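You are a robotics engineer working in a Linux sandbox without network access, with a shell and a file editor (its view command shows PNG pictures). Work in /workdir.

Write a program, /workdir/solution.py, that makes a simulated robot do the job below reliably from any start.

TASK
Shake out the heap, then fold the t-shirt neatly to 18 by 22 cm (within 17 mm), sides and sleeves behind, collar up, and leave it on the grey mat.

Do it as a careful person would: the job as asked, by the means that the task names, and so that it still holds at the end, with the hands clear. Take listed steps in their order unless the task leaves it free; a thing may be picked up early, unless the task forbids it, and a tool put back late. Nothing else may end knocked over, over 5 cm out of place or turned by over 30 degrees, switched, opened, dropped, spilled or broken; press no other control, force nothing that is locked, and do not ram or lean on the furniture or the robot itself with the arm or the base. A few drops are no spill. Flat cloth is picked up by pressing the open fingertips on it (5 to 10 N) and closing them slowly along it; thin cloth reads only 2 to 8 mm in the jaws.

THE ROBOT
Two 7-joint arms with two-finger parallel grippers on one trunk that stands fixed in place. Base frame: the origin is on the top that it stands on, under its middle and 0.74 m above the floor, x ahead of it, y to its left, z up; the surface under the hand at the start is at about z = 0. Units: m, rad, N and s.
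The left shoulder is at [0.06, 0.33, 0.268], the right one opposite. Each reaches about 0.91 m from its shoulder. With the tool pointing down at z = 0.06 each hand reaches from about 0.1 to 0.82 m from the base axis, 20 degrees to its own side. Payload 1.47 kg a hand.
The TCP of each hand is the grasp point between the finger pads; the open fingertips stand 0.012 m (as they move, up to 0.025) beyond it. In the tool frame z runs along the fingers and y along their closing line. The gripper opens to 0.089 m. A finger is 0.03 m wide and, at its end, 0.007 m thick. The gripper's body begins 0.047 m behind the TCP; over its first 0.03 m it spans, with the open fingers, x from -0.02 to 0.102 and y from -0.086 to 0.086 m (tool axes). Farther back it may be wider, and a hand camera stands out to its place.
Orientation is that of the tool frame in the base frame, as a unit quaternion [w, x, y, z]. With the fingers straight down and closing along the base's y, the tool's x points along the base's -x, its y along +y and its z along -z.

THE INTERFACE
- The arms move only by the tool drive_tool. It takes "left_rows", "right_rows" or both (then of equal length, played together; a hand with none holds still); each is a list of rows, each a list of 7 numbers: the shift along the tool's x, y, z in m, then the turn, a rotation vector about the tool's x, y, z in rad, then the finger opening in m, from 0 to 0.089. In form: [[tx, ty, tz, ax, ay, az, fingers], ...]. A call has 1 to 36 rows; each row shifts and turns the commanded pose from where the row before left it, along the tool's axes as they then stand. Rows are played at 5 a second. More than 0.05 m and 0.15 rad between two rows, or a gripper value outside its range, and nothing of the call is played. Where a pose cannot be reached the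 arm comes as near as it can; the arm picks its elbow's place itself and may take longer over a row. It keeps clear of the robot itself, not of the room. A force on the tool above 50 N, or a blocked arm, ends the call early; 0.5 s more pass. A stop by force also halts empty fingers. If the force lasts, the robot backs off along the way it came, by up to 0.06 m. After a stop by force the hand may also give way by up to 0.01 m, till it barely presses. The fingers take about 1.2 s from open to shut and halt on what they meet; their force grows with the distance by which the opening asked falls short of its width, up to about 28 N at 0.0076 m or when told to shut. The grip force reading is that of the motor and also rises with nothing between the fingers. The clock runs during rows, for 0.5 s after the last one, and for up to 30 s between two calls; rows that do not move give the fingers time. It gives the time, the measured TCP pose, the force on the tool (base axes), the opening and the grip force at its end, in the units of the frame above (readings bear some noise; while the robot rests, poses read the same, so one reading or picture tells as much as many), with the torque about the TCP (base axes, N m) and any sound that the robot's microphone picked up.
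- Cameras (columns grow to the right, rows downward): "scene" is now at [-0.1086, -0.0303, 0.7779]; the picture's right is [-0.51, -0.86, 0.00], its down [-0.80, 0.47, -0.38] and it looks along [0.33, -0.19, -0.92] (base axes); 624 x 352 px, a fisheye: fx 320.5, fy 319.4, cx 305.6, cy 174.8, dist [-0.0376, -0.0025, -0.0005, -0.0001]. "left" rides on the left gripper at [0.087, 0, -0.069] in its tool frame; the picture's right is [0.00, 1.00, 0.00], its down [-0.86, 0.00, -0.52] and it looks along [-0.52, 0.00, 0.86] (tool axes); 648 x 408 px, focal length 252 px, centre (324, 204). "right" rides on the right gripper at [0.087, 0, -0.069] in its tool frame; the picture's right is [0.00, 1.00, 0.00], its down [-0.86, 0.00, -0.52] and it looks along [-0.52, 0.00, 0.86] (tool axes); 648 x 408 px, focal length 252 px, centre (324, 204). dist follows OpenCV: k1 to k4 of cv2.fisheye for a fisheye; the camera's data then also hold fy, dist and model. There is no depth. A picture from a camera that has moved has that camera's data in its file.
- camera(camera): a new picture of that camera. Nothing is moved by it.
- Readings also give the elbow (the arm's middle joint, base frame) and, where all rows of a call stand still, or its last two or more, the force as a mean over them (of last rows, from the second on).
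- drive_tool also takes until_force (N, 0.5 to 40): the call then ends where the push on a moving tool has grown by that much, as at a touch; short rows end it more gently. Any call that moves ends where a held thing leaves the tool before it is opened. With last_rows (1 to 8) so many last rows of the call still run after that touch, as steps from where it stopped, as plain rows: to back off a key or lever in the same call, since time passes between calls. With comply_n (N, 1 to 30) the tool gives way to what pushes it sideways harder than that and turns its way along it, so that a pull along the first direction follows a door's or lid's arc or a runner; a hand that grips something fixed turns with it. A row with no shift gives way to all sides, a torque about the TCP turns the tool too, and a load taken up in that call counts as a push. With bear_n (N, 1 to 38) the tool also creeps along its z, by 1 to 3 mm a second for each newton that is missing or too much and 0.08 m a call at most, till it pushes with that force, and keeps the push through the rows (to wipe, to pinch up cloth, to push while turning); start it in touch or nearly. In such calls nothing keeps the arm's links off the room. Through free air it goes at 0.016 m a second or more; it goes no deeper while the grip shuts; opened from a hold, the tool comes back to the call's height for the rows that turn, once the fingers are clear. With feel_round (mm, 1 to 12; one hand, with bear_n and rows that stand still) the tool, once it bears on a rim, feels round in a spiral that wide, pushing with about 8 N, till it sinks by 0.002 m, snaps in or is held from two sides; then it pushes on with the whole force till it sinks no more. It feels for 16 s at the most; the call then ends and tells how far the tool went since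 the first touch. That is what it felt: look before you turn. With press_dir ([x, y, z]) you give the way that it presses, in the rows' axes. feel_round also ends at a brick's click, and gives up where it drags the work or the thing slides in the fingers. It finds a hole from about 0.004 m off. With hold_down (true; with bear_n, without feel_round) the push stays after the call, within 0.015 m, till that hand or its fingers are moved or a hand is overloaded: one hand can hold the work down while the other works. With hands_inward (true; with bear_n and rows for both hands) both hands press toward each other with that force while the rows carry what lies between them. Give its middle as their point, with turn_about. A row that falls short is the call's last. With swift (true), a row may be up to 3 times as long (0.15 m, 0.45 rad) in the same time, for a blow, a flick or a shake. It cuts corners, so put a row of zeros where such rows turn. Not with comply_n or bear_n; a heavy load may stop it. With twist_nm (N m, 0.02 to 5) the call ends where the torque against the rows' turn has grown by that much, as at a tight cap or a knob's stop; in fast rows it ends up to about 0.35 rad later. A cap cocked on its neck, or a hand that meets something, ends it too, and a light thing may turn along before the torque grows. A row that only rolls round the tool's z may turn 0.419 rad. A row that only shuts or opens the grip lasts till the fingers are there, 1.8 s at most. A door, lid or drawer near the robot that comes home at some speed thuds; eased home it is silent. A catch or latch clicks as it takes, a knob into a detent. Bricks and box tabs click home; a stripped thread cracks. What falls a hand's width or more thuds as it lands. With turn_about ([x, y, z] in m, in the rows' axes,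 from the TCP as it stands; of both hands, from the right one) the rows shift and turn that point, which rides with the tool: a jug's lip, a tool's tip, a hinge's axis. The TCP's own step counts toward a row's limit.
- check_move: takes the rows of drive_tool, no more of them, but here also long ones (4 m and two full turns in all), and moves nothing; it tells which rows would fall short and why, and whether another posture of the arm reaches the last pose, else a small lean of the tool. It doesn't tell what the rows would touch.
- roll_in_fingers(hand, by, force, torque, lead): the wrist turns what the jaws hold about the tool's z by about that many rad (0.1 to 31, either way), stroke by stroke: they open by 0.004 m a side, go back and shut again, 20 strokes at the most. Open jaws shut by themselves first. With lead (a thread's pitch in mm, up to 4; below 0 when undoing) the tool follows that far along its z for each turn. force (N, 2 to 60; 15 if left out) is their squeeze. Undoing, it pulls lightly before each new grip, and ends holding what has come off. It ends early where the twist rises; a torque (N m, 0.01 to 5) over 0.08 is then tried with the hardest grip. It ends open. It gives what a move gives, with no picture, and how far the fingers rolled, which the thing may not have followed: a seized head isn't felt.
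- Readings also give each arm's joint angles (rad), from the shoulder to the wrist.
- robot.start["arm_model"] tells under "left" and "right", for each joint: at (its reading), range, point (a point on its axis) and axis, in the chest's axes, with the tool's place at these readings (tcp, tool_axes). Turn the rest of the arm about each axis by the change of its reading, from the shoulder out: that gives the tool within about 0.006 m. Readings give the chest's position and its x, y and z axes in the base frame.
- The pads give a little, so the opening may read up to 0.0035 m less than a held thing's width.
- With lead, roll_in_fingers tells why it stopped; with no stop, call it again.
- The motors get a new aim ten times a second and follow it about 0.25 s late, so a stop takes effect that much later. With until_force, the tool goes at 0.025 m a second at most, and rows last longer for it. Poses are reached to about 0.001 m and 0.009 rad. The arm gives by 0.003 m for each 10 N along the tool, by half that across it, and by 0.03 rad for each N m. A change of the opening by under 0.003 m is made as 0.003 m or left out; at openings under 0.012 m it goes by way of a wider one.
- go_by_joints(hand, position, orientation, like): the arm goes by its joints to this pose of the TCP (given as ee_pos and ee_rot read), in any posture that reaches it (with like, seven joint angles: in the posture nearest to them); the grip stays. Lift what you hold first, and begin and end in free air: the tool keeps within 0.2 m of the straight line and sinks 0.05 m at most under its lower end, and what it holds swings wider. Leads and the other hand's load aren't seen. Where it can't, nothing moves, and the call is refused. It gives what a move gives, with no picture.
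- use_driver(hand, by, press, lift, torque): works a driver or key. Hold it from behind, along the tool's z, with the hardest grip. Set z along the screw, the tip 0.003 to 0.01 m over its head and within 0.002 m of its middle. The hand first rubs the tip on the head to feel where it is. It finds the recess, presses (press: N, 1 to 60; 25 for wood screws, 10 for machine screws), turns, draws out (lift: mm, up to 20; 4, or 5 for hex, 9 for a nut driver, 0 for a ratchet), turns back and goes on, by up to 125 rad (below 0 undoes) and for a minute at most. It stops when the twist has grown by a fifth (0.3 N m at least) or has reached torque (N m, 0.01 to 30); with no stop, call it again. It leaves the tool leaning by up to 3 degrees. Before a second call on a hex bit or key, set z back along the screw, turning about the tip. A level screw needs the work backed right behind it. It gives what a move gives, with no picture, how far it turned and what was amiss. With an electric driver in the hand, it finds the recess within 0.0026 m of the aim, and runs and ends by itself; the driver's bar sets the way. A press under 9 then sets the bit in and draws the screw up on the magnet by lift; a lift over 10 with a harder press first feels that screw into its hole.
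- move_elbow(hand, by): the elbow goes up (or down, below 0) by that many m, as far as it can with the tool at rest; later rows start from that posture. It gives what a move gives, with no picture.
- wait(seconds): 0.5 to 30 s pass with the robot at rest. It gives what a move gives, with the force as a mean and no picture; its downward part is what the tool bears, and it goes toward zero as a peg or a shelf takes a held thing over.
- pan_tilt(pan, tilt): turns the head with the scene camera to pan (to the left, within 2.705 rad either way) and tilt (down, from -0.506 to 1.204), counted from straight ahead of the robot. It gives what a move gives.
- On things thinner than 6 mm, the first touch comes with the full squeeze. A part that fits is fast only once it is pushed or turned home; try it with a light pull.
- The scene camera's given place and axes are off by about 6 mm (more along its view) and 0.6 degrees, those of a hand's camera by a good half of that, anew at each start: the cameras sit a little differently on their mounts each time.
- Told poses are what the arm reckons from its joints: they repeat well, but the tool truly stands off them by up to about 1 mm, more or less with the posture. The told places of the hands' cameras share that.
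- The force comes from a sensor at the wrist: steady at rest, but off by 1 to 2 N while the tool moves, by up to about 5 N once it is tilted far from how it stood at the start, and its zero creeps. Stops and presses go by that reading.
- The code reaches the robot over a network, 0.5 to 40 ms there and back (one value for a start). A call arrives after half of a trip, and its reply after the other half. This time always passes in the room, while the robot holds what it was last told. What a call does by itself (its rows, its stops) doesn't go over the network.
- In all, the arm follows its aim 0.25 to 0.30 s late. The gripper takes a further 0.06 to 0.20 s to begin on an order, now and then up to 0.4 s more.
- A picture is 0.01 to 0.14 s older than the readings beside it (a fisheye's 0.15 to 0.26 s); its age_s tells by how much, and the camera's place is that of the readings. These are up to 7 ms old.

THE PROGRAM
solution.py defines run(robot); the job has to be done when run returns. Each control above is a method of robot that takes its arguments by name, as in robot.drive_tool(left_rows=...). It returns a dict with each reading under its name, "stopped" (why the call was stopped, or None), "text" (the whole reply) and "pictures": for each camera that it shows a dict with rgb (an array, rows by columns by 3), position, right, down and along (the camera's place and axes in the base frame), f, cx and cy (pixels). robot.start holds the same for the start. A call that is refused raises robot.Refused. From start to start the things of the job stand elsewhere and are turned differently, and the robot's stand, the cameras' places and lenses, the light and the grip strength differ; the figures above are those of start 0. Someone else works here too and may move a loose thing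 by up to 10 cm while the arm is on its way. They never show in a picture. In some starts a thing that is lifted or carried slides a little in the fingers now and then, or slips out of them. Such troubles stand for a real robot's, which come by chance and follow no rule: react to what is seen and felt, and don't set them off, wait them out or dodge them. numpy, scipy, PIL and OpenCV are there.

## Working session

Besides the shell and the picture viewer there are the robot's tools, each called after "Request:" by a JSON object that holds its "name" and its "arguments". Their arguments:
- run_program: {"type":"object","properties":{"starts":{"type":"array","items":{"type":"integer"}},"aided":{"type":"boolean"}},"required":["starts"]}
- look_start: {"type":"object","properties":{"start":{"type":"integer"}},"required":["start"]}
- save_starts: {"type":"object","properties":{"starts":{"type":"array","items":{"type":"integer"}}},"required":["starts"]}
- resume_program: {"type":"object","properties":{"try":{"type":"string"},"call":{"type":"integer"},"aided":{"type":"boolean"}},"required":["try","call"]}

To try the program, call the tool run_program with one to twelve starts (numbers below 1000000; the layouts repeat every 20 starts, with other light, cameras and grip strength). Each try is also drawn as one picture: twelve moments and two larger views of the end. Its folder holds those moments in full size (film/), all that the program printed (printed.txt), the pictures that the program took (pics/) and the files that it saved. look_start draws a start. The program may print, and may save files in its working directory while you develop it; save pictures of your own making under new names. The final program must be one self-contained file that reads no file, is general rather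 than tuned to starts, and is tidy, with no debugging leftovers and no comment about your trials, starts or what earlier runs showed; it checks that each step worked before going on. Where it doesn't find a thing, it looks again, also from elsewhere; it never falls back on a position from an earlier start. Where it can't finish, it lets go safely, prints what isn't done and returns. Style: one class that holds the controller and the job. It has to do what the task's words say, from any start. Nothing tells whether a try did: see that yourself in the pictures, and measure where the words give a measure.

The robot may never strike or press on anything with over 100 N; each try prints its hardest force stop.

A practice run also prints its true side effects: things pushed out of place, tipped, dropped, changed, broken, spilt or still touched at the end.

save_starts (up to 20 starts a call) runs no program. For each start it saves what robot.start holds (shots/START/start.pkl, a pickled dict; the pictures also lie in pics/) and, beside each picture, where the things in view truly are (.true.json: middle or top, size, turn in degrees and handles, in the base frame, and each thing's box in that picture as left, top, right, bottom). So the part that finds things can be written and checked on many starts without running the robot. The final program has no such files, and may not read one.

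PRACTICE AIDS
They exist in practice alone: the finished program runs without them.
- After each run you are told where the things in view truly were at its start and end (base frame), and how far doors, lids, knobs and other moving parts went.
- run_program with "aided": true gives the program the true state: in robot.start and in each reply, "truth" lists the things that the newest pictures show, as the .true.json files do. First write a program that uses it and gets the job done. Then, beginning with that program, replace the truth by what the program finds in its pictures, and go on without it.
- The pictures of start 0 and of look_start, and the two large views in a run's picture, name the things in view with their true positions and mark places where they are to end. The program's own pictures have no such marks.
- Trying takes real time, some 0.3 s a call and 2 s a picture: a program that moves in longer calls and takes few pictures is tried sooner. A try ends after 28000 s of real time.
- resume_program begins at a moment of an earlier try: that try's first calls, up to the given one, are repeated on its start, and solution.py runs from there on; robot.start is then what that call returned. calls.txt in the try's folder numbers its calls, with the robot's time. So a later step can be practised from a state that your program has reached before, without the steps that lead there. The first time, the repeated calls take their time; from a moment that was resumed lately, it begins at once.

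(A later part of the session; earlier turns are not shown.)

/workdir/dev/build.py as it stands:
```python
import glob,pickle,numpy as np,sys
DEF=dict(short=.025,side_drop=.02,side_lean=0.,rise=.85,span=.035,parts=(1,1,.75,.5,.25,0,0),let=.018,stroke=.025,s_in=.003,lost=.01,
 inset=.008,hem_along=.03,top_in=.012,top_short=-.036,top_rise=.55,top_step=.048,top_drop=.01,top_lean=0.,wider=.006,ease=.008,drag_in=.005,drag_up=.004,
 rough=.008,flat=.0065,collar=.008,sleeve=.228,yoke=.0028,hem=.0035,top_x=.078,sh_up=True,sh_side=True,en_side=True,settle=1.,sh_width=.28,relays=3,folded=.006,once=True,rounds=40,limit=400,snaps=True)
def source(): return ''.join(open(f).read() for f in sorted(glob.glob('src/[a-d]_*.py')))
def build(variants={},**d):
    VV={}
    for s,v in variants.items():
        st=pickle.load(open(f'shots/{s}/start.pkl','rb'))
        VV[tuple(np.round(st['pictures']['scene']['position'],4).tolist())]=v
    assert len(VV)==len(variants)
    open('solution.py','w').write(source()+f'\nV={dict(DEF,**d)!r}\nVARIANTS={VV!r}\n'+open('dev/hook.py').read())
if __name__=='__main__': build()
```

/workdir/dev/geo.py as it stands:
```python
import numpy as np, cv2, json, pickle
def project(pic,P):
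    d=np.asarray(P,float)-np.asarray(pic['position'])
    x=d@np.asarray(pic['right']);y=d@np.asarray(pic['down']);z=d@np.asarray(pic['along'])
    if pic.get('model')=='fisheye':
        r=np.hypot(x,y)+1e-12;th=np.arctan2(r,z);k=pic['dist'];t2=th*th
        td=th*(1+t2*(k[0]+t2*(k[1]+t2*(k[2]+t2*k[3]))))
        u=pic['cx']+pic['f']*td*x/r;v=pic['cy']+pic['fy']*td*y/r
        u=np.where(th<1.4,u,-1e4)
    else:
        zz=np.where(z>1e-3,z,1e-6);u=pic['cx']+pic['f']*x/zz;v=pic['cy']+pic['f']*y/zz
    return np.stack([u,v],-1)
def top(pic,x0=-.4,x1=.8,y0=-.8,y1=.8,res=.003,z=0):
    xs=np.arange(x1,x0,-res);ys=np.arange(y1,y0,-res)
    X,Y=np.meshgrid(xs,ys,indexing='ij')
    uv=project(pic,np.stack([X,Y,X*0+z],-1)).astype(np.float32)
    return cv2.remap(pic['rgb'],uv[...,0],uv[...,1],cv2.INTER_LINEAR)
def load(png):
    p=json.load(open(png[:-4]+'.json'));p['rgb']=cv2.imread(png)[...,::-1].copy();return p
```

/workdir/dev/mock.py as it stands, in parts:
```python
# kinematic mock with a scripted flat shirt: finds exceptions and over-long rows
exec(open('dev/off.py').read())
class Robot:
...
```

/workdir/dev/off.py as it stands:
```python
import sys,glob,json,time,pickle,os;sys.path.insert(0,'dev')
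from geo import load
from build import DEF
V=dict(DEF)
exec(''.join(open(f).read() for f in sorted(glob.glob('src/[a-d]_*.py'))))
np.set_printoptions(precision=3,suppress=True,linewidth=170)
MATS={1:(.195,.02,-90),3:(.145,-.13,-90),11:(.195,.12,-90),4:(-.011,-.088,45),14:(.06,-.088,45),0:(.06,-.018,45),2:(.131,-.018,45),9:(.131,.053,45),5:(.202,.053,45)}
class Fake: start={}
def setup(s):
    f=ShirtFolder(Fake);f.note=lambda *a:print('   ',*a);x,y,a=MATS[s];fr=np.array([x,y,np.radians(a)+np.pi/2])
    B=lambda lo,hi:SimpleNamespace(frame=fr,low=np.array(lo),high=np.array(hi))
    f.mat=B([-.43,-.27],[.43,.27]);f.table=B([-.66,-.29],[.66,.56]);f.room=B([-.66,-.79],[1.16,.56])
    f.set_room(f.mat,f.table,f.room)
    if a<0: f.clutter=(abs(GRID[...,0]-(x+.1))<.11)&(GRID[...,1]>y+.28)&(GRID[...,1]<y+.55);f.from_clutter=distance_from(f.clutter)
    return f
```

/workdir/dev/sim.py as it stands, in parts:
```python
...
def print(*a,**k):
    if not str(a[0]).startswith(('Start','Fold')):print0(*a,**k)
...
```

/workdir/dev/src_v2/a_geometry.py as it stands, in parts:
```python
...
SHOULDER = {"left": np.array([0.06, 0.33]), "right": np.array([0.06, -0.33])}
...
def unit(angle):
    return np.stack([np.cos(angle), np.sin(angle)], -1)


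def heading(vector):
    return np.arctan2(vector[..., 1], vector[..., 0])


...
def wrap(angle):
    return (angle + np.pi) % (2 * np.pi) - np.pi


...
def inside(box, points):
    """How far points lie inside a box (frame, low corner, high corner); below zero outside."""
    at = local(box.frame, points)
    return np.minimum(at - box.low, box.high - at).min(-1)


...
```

```bash
cd /workdir && cat > dev/el.py <<'E'
import sys;B=sys.argv[1:];exec(open('dev/off.py').read());import re
R=[]
for f in sum([sorted(glob.glob(f'runs/{b}_*/trace.txt')) for b in B],[]):
    m=[l for l in open(f.replace('trace','log')) if ' map ' in l]
    if not m:continue
    v=[np.array(x.split(','),float) for x in re.findall(r'array\(\[(.*?)\]',m[0])];fr,lo,hi=v[6:9];room=SimpleNamespace(frame=fr,low=lo,high=hi)
    for l in open(f):
        for k in re.finditer(r'\b([lr]) \[([^\]]*)\] el \[([^\]]*)\] q \[([^\]]*)\]',l):
            h={'l':'left','r':'right'}[k[1]];p,e,q=(np.array(k[i].split(),float) for i in(2,3,4));b=heading(p[:2]-SHOULDER[h])
            d=inside(room,e[:2]);g=np.array([inside(room,e[:2]+s) for s in 1e-3*np.eye(2)])-d
            R.append((d,np.degrees(wrap(heading(-g)-b)),h[0],f[5:-10],l.split()[0],l.split()[1],(e[:2]-SHOULDER[h])@unit(b),(e[:2]-SHOULDER[h])@unit(b+np.pi/2),p,'BLOCK' if 'blocked' in l else ''))
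R.sort(key=lambda r:r[0])
for r in R[:int(os.environ.get('N',30))]:print('d %.3f dir %4.0f %s %s %s %s out %.3f aside %.3f %s %s'%r)
E
N=45 python3 dev/el.py 016 017 027
```

```text
d 0.084 dir  127 l 027_start9 t173.6 drive_tool out -0.124 aside 0.170 [0.298 0.367 0.12 ] 
d 0.100 dir  130 l 027_start2 t182.9 drive_tool out -0.098 aside 0.133 [0.328 0.357 0.12 ] 
d 0.107 dir  129 l 027_start5 t369.3 drive_tool out -0.096 aside 0.126 [0.335 0.36  0.12 ] 
d 0.108 dir  119 l 027_start5 t95.6 drive_tool out -0.132 aside 0.106 [0.293 0.397 0.119] 
d 0.110 dir  133 l 017_start5 t87.9 drive_tool out -0.143 aside 0.079 [0.26  0.34  0.062] 
d 0.110 dir  134 l 017_start5 t85.1 drive_tool out -0.137 aside 0.084 [0.261 0.336 0.05 ] 
d 0.111 dir  133 l 017_start5 t89.1 drive_tool out -0.129 aside 0.091 [0.26  0.339 0.12 ] 
d 0.113 dir  129 l 027_start5 t173.2 drive_tool out -0.092 aside 0.121 [0.336 0.362 0.119] 
d 0.113 dir  133 l 017_start5 t86.9 drive_tool out -0.138 aside 0.079 [0.261 0.34  0.062] BLOCK
d 0.116 dir  129 l 027_start5 t223.2 drive_tool out -0.087 aside 0.121 [0.34  0.364 0.12 ] 
d 0.122 dir  127 l 027_start14 t319.8 drive_tool out -0.121 aside 0.099 [0.315 0.366 0.12 ] BLOCK
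d 0.122 dir  129 l 027_start5 t314.7 drive_tool out -0.099 aside 0.104 [0.334 0.363 0.12 ] 
d 0.123 dir  127 l 027_start14 t378.4 drive_tool out -0.105 aside 0.109 [0.312 0.365 0.101] BLOCK
d 0.123 dir  127 l 027_start14 t316.9 drive_tool out -0.106 aside 0.108 [0.315 0.365 0.099] BLOCK
d 0.124 dir  127 l 027_start14 t376.5 drive_tool out -0.087 aside 0.122 [0.314 0.365 0.08 ] 
d 0.124 dir  127 l 027_start14 t375.6 drive_tool out -0.088 aside 0.121 [0.314 0.365 0.08 ] BLOCK
d 0.124 dir  127 l 027_start14 t317.9 drive_tool out -0.104 aside 0.109 [0.315 0.365 0.099] 
d 0.124 dir -140 l 027_start14 t364.6 drive_tool out -0.069 aside -0.151 [0.082 0.062 0.448] 
d 0.125 dir -141 l 027_start14 t425.6 drive_tool out -0.069 aside -0.150 [0.086 0.06  0.449] 
d 0.126 dir  133 l 017_start5 t83.6 drive_tool out -0.134 aside 0.065 [0.261 0.337 0.05 ] 
d 0.127 dir   93 l 027_start3 t354.4 drive_tool out -0.026 aside 0.097 [0.449 0.313 0.285] BLOCK
d 0.128 dir   93 l 027_start3 t355.9 drive_tool out -0.026 aside 0.096 [0.449 0.312 0.285] 
d 0.128 dir  128 l 027_start14 t231.1 drive_tool out -0.123 aside 0.088 [0.306 0.358 0.119] 
d 0.132 dir  124 l 027_start5 t283.6 drive_tool out -0.130 aside 0.073 [0.305 0.38  0.12 ] 
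d 0.134 dir -141 l 027_start14 t219.8 drive_tool out -0.066 aside -0.139 [0.089 0.044 0.45 ] 
d 0.135 dir -147 l 027_start9 t289.1 drive_tool out -0.138 aside -0.082 [0.113 0.093 0.121] 
d 0.135 dir -145 l 027_start2 t172.9 drive_tool out -0.074 aside -0.121 [0.109 0.088 0.458] 
d 0.136 dir -146 l 027_start14 t305.2 drive_tool out -0.059 aside -0.158 [0.105 0.091 0.458] 
d 0.136 dir  133 l 017_start5 t84.3 drive_tool out -0.107 aside 0.076 [0.261 0.338 0.034] 
d 0.137 dir -148 l 027_start5 t358.2 drive_tool out -0.065 aside -0.136 [0.114 0.096 0.459] 
d 0.138 dir -152 l 027_start0 t429.0 drive_tool out -0.141 aside -0.083 [0.125 0.129 0.119] 
d 0.138 dir -148 l 027_start5 t212.4 drive_tool out -0.058 aside -0.147 [0.113 0.103 0.459] 
d 0.138 dir -148 l 027_start5 t163.8 drive_tool out -0.063 aside -0.138 [0.114 0.1   0.459] 
d 0.139 dir -147 l 027_start5 t303.8 drive_tool out -0.062 aside -0.137 [0.112 0.097 0.459] 
d 0.139 dir -104 l 027_start3 t348.6 drive_tool out -0.064 aside -0.056 [0.116 0.108 0.119] 
d 0.140 dir -139 l 027_start9 t163.7 drive_tool out -0.066 aside -0.161 [0.08  0.057 0.449] 
d 0.140 dir -106 l 027_start3 t136.3 drive_tool out -0.053 aside -0.056 [0.125 0.108 0.12 ] 
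d 0.142 dir -179 l 027_start5 t308.4 drive_tool out -0.123 aside 0.017 [0.195 0.194 0.256] 
d 0.142 dir -132 r 027_start3 t36.9 drive_tool out -0.057 aside -0.030 [ 0.202 -0.487  0.409] 
d 0.143 dir -180 l 027_start5 t167.7 drive_tool out -0.122 aside 0.035 [0.195 0.196 0.256] 
d 0.143 dir -179 l 027_start5 t363.0 drive_tool out -0.123 aside 0.038 [0.194 0.194 0.258] 
d 0.143 dir  116 l 027_start2 t127.4 drive_tool out -0.129 aside 0.073 [0.296 0.418 0.12 ] 
d 0.145 dir  180 r 027_start3 t216.8 drive_tool out -0.058 aside 0.010 [ 0.364 -0.326  0.288] 
d 0.146 dir -168 r 027_start3 t149.4 drive_tool out -0.059 aside 0.005 [ 0.286 -0.375  0.034] 
d 0.147 dir -115 l 027_start3 t368.7 drive_tool out -0.033 aside -0.053 [ 0.22  -0.003  0.48 ] 
```

```bash
cd /workdir && grep -c "look .* False" runs/027_*/log.txt | tr '\n' ' '; grep "look .* False" runs/027_*/log.txt | sed 's/TRUTH.*//' ; python3 - <<'E'
import glob,cv2,numpy as np
F=sorted(f for f in glob.glob('runs/027_start3/pics/*.png') if '/000_' not in f)
ims=[cv2.resize(cv2.imread(F[i-1]),(540,340)) for i in(7,8,9,27,28,29,42,43,44)]
cv2.imwrite('pics/s.png',np.vstack([np.hstack(ims[i:i+3]) for i in(0,3,6)]));print([F[i-1][-14:] for i in(7,8,9,27,28,29,42,43,44)])
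E
```

```text
runs/027_start0/log.txt:0 runs/027_start1/log.txt:0 runs/027_start11/log.txt:1 runs/027_start12/log.txt:2 runs/027_start14/log.txt:0 runs/027_start19/log.txt:1 runs/027_start2/log.txt:0 runs/027_start3/log.txt:3 runs/027_start4/log.txt:0 runs/027_start5/log.txt:0 runs/027_start7/log.txt:0 runs/027_start9/log.txt:0 runs/027_start11/log.txt:t273.3 r2048 p29 look [ 0.409 -0.074] 0.1409 0 False 
runs/027_start12/log.txt:t309.9 r2467 p33 look [0.394 0.059] 0.1394 0 False 
runs/027_start12/log.txt:t353.4 r2916 p39 look [ 0.405 -0.055] 0.1435 0 False 
runs/027_start19/log.txt:t143.8 r1049 p17 look [0.405 0.042] 0.1437 0 False 
runs/027_start3/log.txt:t60.5 r416 p9 look [ 0.39  -0.095] 0.0452 999 False 
runs/027_start3/log.txt:t254.0 r2020 p29 look [ 0.358 -0.046] 0.0371 0 False 
runs/027_start3/log.txt:t415.9 r3406 p44 look [0.376 0.084] 0.1240 1266 False 
['/035_right.png', '/037_right.png', '/039_right.png', '/156_right.png', '/158_right.png', '/160_right.png', 's/249_left.png', 's/251_left.png', 's/254_left.png']
```

View /workdir/pics/s.png

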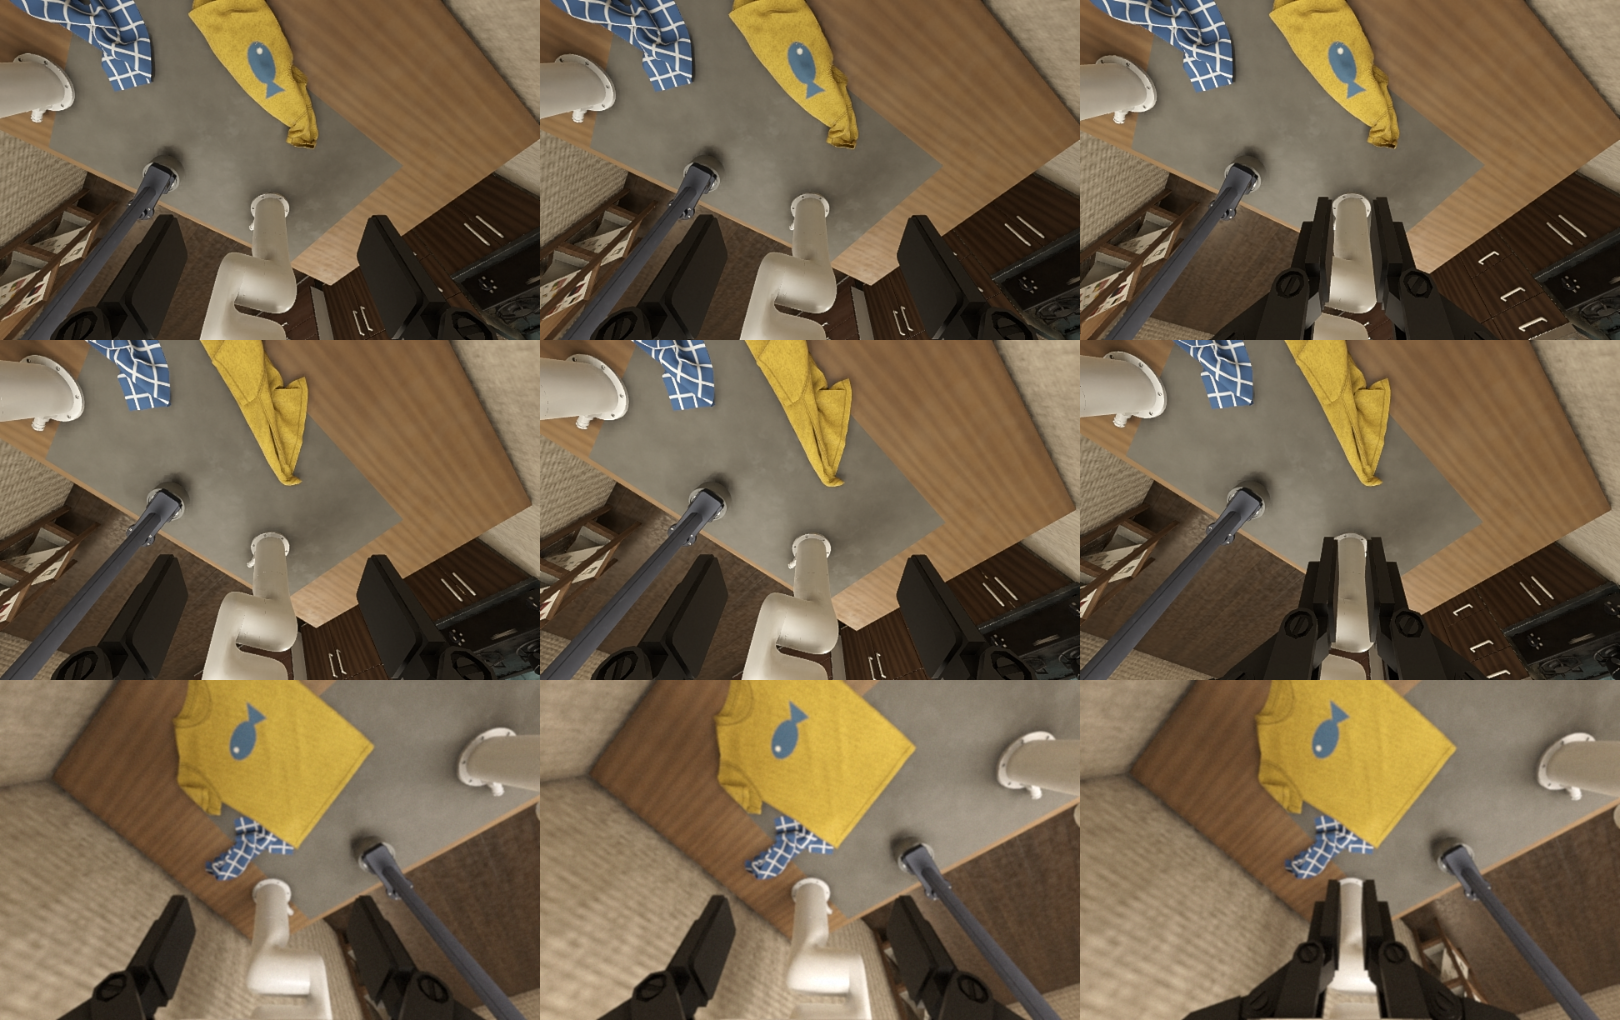

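```bash
cd /workdir; wc -l src/*.py; cat src/a_geometry.py src/b_vision.py
```

```text
  167 src/a_geometry.py
  199 src/b_vision.py
  595 src/c_job.py
  205 src/d_fold.py
 1166 total
"""Shake out a heaped t-shirt, fold it to a neat rectangle and leave it on the grey mat.

A pose of a hand is [x, y, z, yaw, lean_x, lean_y]: yaw is the heading of the hand's camera side and
lean the direction and angle by which the fingers point away from straight down.  A frame is
[x, y, heading]; a frame of the shirt has its origin in the middle of the hem and heads to the collar.
"""
import contextlib
import itertools
from types import SimpleNamespace

import cv2
import numpy as np
from scipy import ndimage, optimize
from scipy.spatial.transform import Rotation

# The robot.
HANDS = ("left", "right")
SHOULDER = {"left": np.array([0.06, 0.33]), "right": np.array([0.06, -0.33])}
SHOULDER_HEIGHT, UPPER_ARM, FOREARM = 0.268, 0.298, 0.351
POSTS = np.array([[0.06, 0.33, 0.07], [0.06, -0.33, 0.07], [0.0, 0.0, 0.06], [0.045, 0.0, 0.035]])
REST = {"left": np.array([0.47, 0.35, 0.3, 0, 0, 0]), "right": np.array([0.47, -0.35, 0.3, 0, 0, 0])}
MIDDLE = np.array([0.38, 0.02])    # where both hands work best
PLAIN_POSTURE = [0.0, 0.0, 0.0, 1.4, 0.0, 1.4, 0.0]
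WRIST_RANGE = 2.75
WIDE, SPAN = 0.089, 0.04          # finger openings for looking and for pinching
TOUCH, HOVER = 0.028, 0.12        # tool heights with shut fingertips on the top, and above the cloth
COMFORT = 0.04                    # a clearance beyond which more is no better

# The shirt: the size asked for, and half of its outline from the hem to the collar, open and folded in.
WIDTH, LENGTH, TOLERANCE = 0.18, 0.22, 0.017
HALF_OPEN = np.array([[0, 0], [0.158, 0], [0.158, 0.255], [0.2, 0.245], [0.246, 0.324], [0.137, 0.394],
                      [0.062, 0.421], [0.052, 0.437], [0.04, 0.425], [0, 0.422]])
HALF_FOLDED = np.vstack([[[0, 0], [WIDTH / 2, 0], [WIDTH / 2, 0.41]], HALF_OPEN[6:]])
RIGHT, LEFT, HALF = FOLDS = (1, -1, 0)    # the two side folds, by the sign of their side, and the last fold

# The grid on which the table is seen from above.
CELL, GRID_CORNER = 0.002, np.array([-0.4, -1.0])
GRID = np.stack(np.mgrid[0:700, 0:1000], -1) * CELL + GRID_CORNER


def unit(angle):
    return np.stack([np.cos(angle), np.sin(angle)], -1)


def heading(vector):
    return np.arctan2(vector[..., 1], vector[..., 0])


def norm(vector):
    return np.sqrt((vector * vector).sum(-1))


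def wrap(angle):
    return (angle + np.pi) % (2 * np.pi) - np.pi


def turned(frame, vectors):
    """Vectors (across, along) of one or many frames, in base axes."""
    along = unit(np.asarray(frame)[..., 2, None])
    vectors = np.asarray(vectors, float)
    return vectors[..., :1] * along[..., ::-1] * [1, -1] + vectors[..., 1:] * along


def place(frame, points):
    return np.asarray(frame)[..., None, :2] + turned(frame, points)


def local(frame, points):
    """Points of the base frame as (across, along) of a frame."""
    return (points - frame[:2]) @ unit(np.array([frame[2] - np.pi / 2, frame[2]])).T


def place_poses(frame, poses):
    """Hand poses given in one or many frames, in the base frame."""
    poses = np.asarray(poses, float)
    yaw = poses[:, 3] + np.asarray(frame)[..., 2, None] - np.pi / 2
    return np.concatenate([place(frame, poses[:, :2]), np.stack([poses[:, 2] + 0 * yaw, yaw], -1),
                           turned(frame, poses[:, 4:])], -1)


def inside(box, points):
    """How far points lie inside a box (frame, low corner, high corner); below zero outside."""
    at = local(box.frame, points)
    return np.minimum(at - box.low, box.high - at).min(-1)


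def sample(field, points):
    cells = np.moveaxis((np.asarray(points) - GRID_CORNER) / CELL, -1, 0)
    return ndimage.map_coordinates(field, cells.reshape(2, -1), order=1, mode="nearest").reshape(cells.shape[1:])


def distance_from(mask):
    return np.minimum(cv2.distanceTransform((~mask).astype(np.uint8), cv2.DIST_L2, 5) * CELL, 1.0)


def outline(folds=()):
    """The corners of the shirt's outline after these side folds."""
    right, left = (HALF_FOLDED if side in folds else HALF_OPEN for side in (RIGHT, LEFT))
    return np.vstack([right, left[-2:0:-1] * [-1, 1]])


def pattern(folds=()):
    """Evenly spaced points of that outline without the sleeves, each with its outward normal."""
    corners, rows = outline(folds), []
    for a, b in zip(corners, np.roll(corners, -1, 0)):
        count = round(norm(b - a) / 0.005)
        rows += [[*(a + (b - a) * (i + 0.5) / count), *unit(heading(b - a) - np.pi / 2)] for i in range(count)]
    rows = np.array(rows)
    return rows[(abs(rows[:, 0]) < 0.1) | (abs(rows[:, 1] - 0.303) > 0.076)]


YOKE = pattern()[pattern()[:, 1] > 0.3]
HEM = pattern()[pattern()[:, 1] < 0.17]
PACKAGE = np.array([[-WIDTH / 2, 0], [WIDTH / 2, 0], [WIDTH / 2, LENGTH], [-WIDTH / 2, LENGTH]])


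# ---------------------------------------------------------------- the arms

def arm_shape(radius, height, lean):
    """For a tool at that distance from its shoulder: how far the wrist is from the shoulder and
    how far the elbow stands out toward the tool."""
    out = radius - 0.25 * np.sin(lean) - 0.076 * np.cos(lean)
    up = height + 0.25 * np.cos(lean) - 0.076 * np.sin(lean) - SHOULDER_HEIGHT
    stretch = np.hypot(out, up) + 1e-9
    cosine = (UPPER_ARM ** 2 + stretch ** 2 - FOREARM ** 2) / (2 * UPPER_ARM * stretch)
    return stretch, UPPER_ARM * np.cos(np.arctan2(up, out) + np.arccos(np.clip(cosine, -1, 1)))


def lean_limits():
    """By radius, height and room behind the shoulder in cm: the least outward lean that keeps the arm from
    stretching out, and the most that keeps its elbow within that room."""
    radius, height, lean = np.mgrid[0:1:0.01, 0:0.7:0.01, -0.55:0.85:0.01]
    stretch, elbow = arm_shape(radius, height, lean)
    least = np.where((stretch > 0.615) & (radius > 0.3), lean, -0.55).max(-1)
    most = [np.where((elbow < -room) | (stretch < 0.145), lean, 0.85).min(-1) for room in np.arange(0, 0.145, 0.01)]
    return np.stack([least] * len(most), -1), np.stack(most, -1)


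LEAST_LEAN, MOST_LEAN = lean_limits()
BEARINGS = np.linspace(-np.pi, np.pi, 61)
DISC_RADII = np.array([0.042, 0.042, 0.04, 0.055, 0.055, 0.055, 0.055, 0.06])


def elbow_margin(room, elbow, out):
    """How far an elbow, with its housing and its drift to either side, stays from the walls."""
    housing, aside = elbow - 0.035 * out, 0.08 * out[..., ::-1] * [1, -1]
    return np.minimum(inside(room, housing + aside), inside(room, housing - aside)) - 0.09


def wrist_angle(hand, pose):
    return pose[..., 3] - heading(pose[..., :2] - SHOULDER[hand])


def wrist_excess(hand, pose):
    """By how much a pose asks the wrist to turn farther than it can."""
    twist = wrist_angle(hand, pose)
    return twist - np.clip(twist, -WRIST_RANGE, WRIST_RANGE)


def unwound(hand, path, flip):
    """A path with the tool turned by flip about its own axis and its yaw counted from the arm's direction."""
    path = path.copy()
    path[..., 3] += flip
    twist = wrist_angle(hand, path)
    middle = (twist.min(-1, keepdims=True) + twist.max(-1, keepdims=True)) / 2
    path[..., 3] += wrap(middle) - middle
    return path

# ---------------------------------------------------------------- pictures

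def project(picture, points):
    offset = np.asarray(points, np.float32) - np.float32(picture["position"])
    x, y, z = (offset @ np.float32(picture[axis]) for axis in ("right", "down", "along"))
    if picture.get("model") == "fisheye":
        radius = np.hypot(x, y) + 1e-9
        angle = np.arctan2(radius, z)
        scale = angle * np.polyval([*picture["dist"][::-1], 1], angle ** 2) / radius
        scale = np.where(angle < 1.2, scale, 1e4)
    else:
        scale = 1 / np.maximum(z, 1e-4)
    return np.stack([picture["cx"] + picture["f"] * x * scale,
                     picture["cy"] + picture.get("fy", picture["f"]) * y * scale], -1).astype(np.float32)


def clear_of_fingers(picture, opening):
    """The pixels of a hand's picture that its own fingers don't cover."""
    camera = dict(picture, position=[0.087, 0, -0.069], right=[0, 1, 0], down=[-0.854, 0, -0.52],
                  along=[-0.52, 0, 0.854])
    clear = np.ones(picture["rgb"].shape[:2], np.uint8)
    tip = 0.029 - 0.13 * opening
    for side in (1, -1):
        corners = [[x, side * (opening / 2 + y), z] for x in (-0.018, 0.018)
                   for y, z in ((-0.006, tip), (0.012, tip), (-0.006, -0.05), (0.028, -0.035))]
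        cv2.fillConvexPoly(clear, cv2.convexHull(project(camera, corners).astype(np.int32)), 0)
    return clear


def from_above(picture, opening=None, height=0.005):
    """A picture laid onto the table's grid as yellowness, redness and lightness, and what it covers."""
    red, green, blue = np.moveaxis(np.log(cv2.GaussianBlur(np.float32(picture["rgb"]), (0, 0), 0.7) + 6), -1, 0)
    clear = np.ones(red.shape, np.uint8) if opening is None else clear_of_fingers(picture, opening)
    yellow = 2 * green - red - blue
    others = yellow[(yellow < 0.3) & (clear > 0)]
    yellow -= np.median(others) if others.size else 0
    pixels = project(picture, np.dstack([GRID, np.full(GRID.shape[:2], height)]))
    layers = (cv2.remap(np.float32(layer), pixels, None, cv2.INTER_LINEAR) for layer in (yellow, red - blue, green, clear))
    yellow, red, light, seen = layers
    return SimpleNamespace(yellow=yellow, red=red, light=light, seen=seen > 0.99)


def merged(view, earlier):
    """A view with its gaps filled from an earlier one."""
    if earlier is None:
        return view
    layers = {name: np.where(view.seen, layer, getattr(earlier, name)) for name, layer in vars(view).items()}
    return SimpleNamespace(**layers)


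def opened(mask, size):
    return cv2.morphologyEx(mask.astype(np.uint8), cv2.MORPH_OPEN, np.ones((size, size), np.uint8)) > 0


def largest_patch(mask):
    """The contour of a mask's largest patch, or None if it is small."""
    contours = cv2.findContours(mask.astype(np.uint8), cv2.RETR_EXTERNAL, cv2.CHAIN_APPROX_NONE)[0]
    contour = max(contours, key=cv2.contourArea, default=None)
    return None if contour is None or cv2.contourArea(contour) * CELL ** 2 < 0.002 else contour


def filled(contour):
    return cv2.drawContours(np.zeros(GRID.shape[:2], np.uint8), [contour], 0, 1, -1) > 0


def find_shirt(view):
    """The largest yellow patch of a view together with its blue print, or None."""
    contour = largest_patch(opened((view.yellow > 0.28) & view.seen, 2))
    if contour is None:
        return None
    yellow = filled(contour)
    printed = opened(filled(cv2.convexHull(contour)) & view.seen & (view.red < np.median(view.red[yellow]) - 1.12), 3)
    contour = largest_patch(yellow | (distance_from(printed) < 0.005) & filled(cv2.convexHull(contour)))
    mask, edge = filled(contour), contour[:, 0, ::-1] * CELL + GRID_CORNER
    outside = distance_from(mask) - distance_from(~mask)
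    return SimpleNamespace(mask=mask, edge=edge, cells=GRID[mask], area=mask.sum() * CELL ** 2,
                           middle=(edge.min(0) + edge.max(0)) / 2, print=GRID[printed],
                           outside=cv2.GaussianBlur(outside, (0, 0), 0.7),
                           whole=sample(distance_from(~view.seen), edge).min() > 0.005)


def misfit(shirt, frame, part):
    """How far, on average, a part of the shirt's pattern is from the outline seen."""
    errors = [abs(sample(shirt.outside, place(frame, part[:, :2] + step * part[:, 2:])) - step)
              for step in (-0.005, 0.005)]
    return np.minimum((errors[0] + errors[1]) / 2, 0.015).mean(-1)


def refine_pattern(shirt, start, part):
    """The frame near a given one at which a part of the pattern lies best on the outline seen, and its misfit."""
    pivot = part[None, :, :2].mean(1)

    def changed(change):
        frame = start + change * [1, 1, 5]
        frame[:2] += (turned(start, pivot) - turned(frame, pivot))[0]
        return frame

    found = optimize.minimize(lambda change: misfit(shirt, changed(change), part), np.zeros(3), method="Nelder-Mead",
                              options=dict(initial_simplex=0.005 * np.eye(4, 3), xatol=3e-4, fatol=1e-5))
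    return changed(found.x), found.fun


def fit_pattern(shirt, part, angles=np.arange(0, 2 * np.pi, 0.1)):
    """The frame, at about one of these headings, at which a part of the pattern fits best, and its misfit."""
    frames = np.array([[*point, angle] for point in shirt.edge[::3] for angle in angles])
    frames[:, :2] -= turned(frames, part[None, len(part) // 2, :2])[:, 0]
    rough = misfit(shirt, frames, part[::1 + len(part) // 40])
    return min((refine_pattern(shirt, start, part) for start in frames[np.argsort(rough)[:8]]), key=lambda fit: fit[1])


def edge_from(shirt, frame, start, direction):
    """Where the outline is met on the way from a point of the shirt; all in the shirt's frame."""
    points = np.asarray(start) + np.arange(0, 0.35, 0.001)[:, None] * direction
    return points[np.argmax(sample(shirt.outside, place(frame, points)) > 0)]


def side_edge(shirt, frame, side):
    return np.median([edge_from(shirt, frame, (0, along), [side, 0])[0] for along in np.arange(0.04, 0.39, 0.03)])


def hem_edge(shirt, frame):
    return np.median([edge_from(shirt, frame, (across, 0.1), [0, -1])[1] for across in np.arange(-0.06, 0.07, 0.02)])


def top_edge(shirt, frame, across):
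    return edge_from(shirt, frame, (across, 0.33), [0, 1])[1]


def spread(shirt, frame, side):
    """For one side of an open shirt: how far the collar stands out from the shoulder and the sleeve from the middle."""
    collar = max(top_edge(shirt, frame, side * across) for across in np.arange(0.02, 0.065, 0.005))
    return collar - top_edge(shirt, frame, side * 0.085), (side * local(frame, shirt.edge)[:, 0]).max()


def find_tips(shirt):
    """The corners that stick out of the outline: where to pinch each, its direction and how blunt it is."""
    hull = cv2.convexHull(np.float32(shirt.edge))[:, 0]
    tips = []
    for point in hull:
        near = shirt.cells[norm(shirt.cells - point) < 0.04]
        direction = heading(point - near.mean(0))
        tips.append(SimpleNamespace(point=point - 0.012 * unit(direction), direction=direction,
                                    blunt=len(near) * CELL ** 2 / (np.pi * 0.04 ** 2)))
    kept = []
    for tip in sorted(tips, key=lambda tip: tip.blunt):
        if all(norm(tip.point - other.point) > 0.04 for other in kept):
            kept.append(tip)
    return kept


def against_mat(view):
    """Redness and lightness of a view compared with those of the mat, on which the robot stands."""
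    ahead = view.seen & (view.yellow < 0.2) & (GRID[..., 0] > 0.09) & (norm(GRID) < 0.24)
    if ahead.sum() < 300:
        return None
    return view.red - np.median(view.red[ahead]), view.light - np.median(view.light[ahead])


def map_table(views):
    """Boxes of the mat, of the table and of the room that the arms may use. Later views count more."""
    red, light, yellow = np.zeros((3, *GRID.shape[:2]), np.float32)
    for view in views:
        colours = against_mat(view)
        if colours:
            red[view.seen], light[view.seen] = (layer[view.seen] for layer in colours)
            yellow[view.seen] = view.yellow[view.seen]
    wood = opened((red > 0.23) & (light > np.maximum(0.4 - 2.4 * red, -1.0)), 2)
    wood[[0, -1]] = wood[:, [0, -1]] = False
    grey = opened((abs(red) < 0.14) & (abs(light) < 0.4), 3)
    rim = GRID[wood & (distance_from(~wood) < 1.5 * CELL) & (yellow < 0.1)]
    angles = np.radians(np.arange(0, 90, 0.5))
    bins = np.arange(-1.5, 1.5, 0.008)
    frame = np.array([0.18, 0, max(angles, key=lambda angle: sum(
        (np.histogram(rim @ unit(angle + turn), bins)[0] ** 2).sum() for turn in (0, np.pi / 2)))])

    pieces = ndimage.label(wood)[0]
    mat = ndimage.label(grey)[0]
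    mat = mat == np.argmax(np.bincount(mat[norm(GRID - frame[:2]) < 0.2])[1:]) + 1
    wood &= np.isin(pieces, pieces[distance_from(mat) < 0.015])

    steps = np.arange(0, 1.1, CELL)
    ends = np.zeros((3, 2, 2))
    for axis, (side, sign) in itertools.product((0, 1), enumerate((-1, 1))):
        rays = np.stack(np.meshgrid(sign * steps, np.arange(-0.55, 0.55, 0.005)), -1)
        rays = place(frame, rays[..., ::-1] if axis else rays)
        on_wood, on_mat, dark = (sample(np.float32(layer), rays) > 0.5
                                 for layer in (wood & (yellow < 0.2), mat, light < -0.35))
        index = np.arange(len(rays))
        first, last = on_wood.argmax(1), len(steps) - 1 - on_wood[:, ::-1].argmax(1)
        beside_mat = (first > 8) & on_mat[index, first - 8]
        outermost = on_wood.any(1)
        outermost &= abs(last - np.quantile(last[outermost], 0.8)) < 15
        floor = np.mean([dark[i, last[i] + 30:last[i] + 120].sum() / 90 for i in index[outermost]]) > 0.2
        table = np.median(steps[last[outermost]]) + CELL
        rim = np.median(steps[first[beside_mat]]) if beside_mat.any() else table
        ends[:, side, axis] = sign * np.array([rim, table, table + 0.5 * floor])
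    return [SimpleNamespace(frame=frame, low=low, high=high) for low, high in ends]
```

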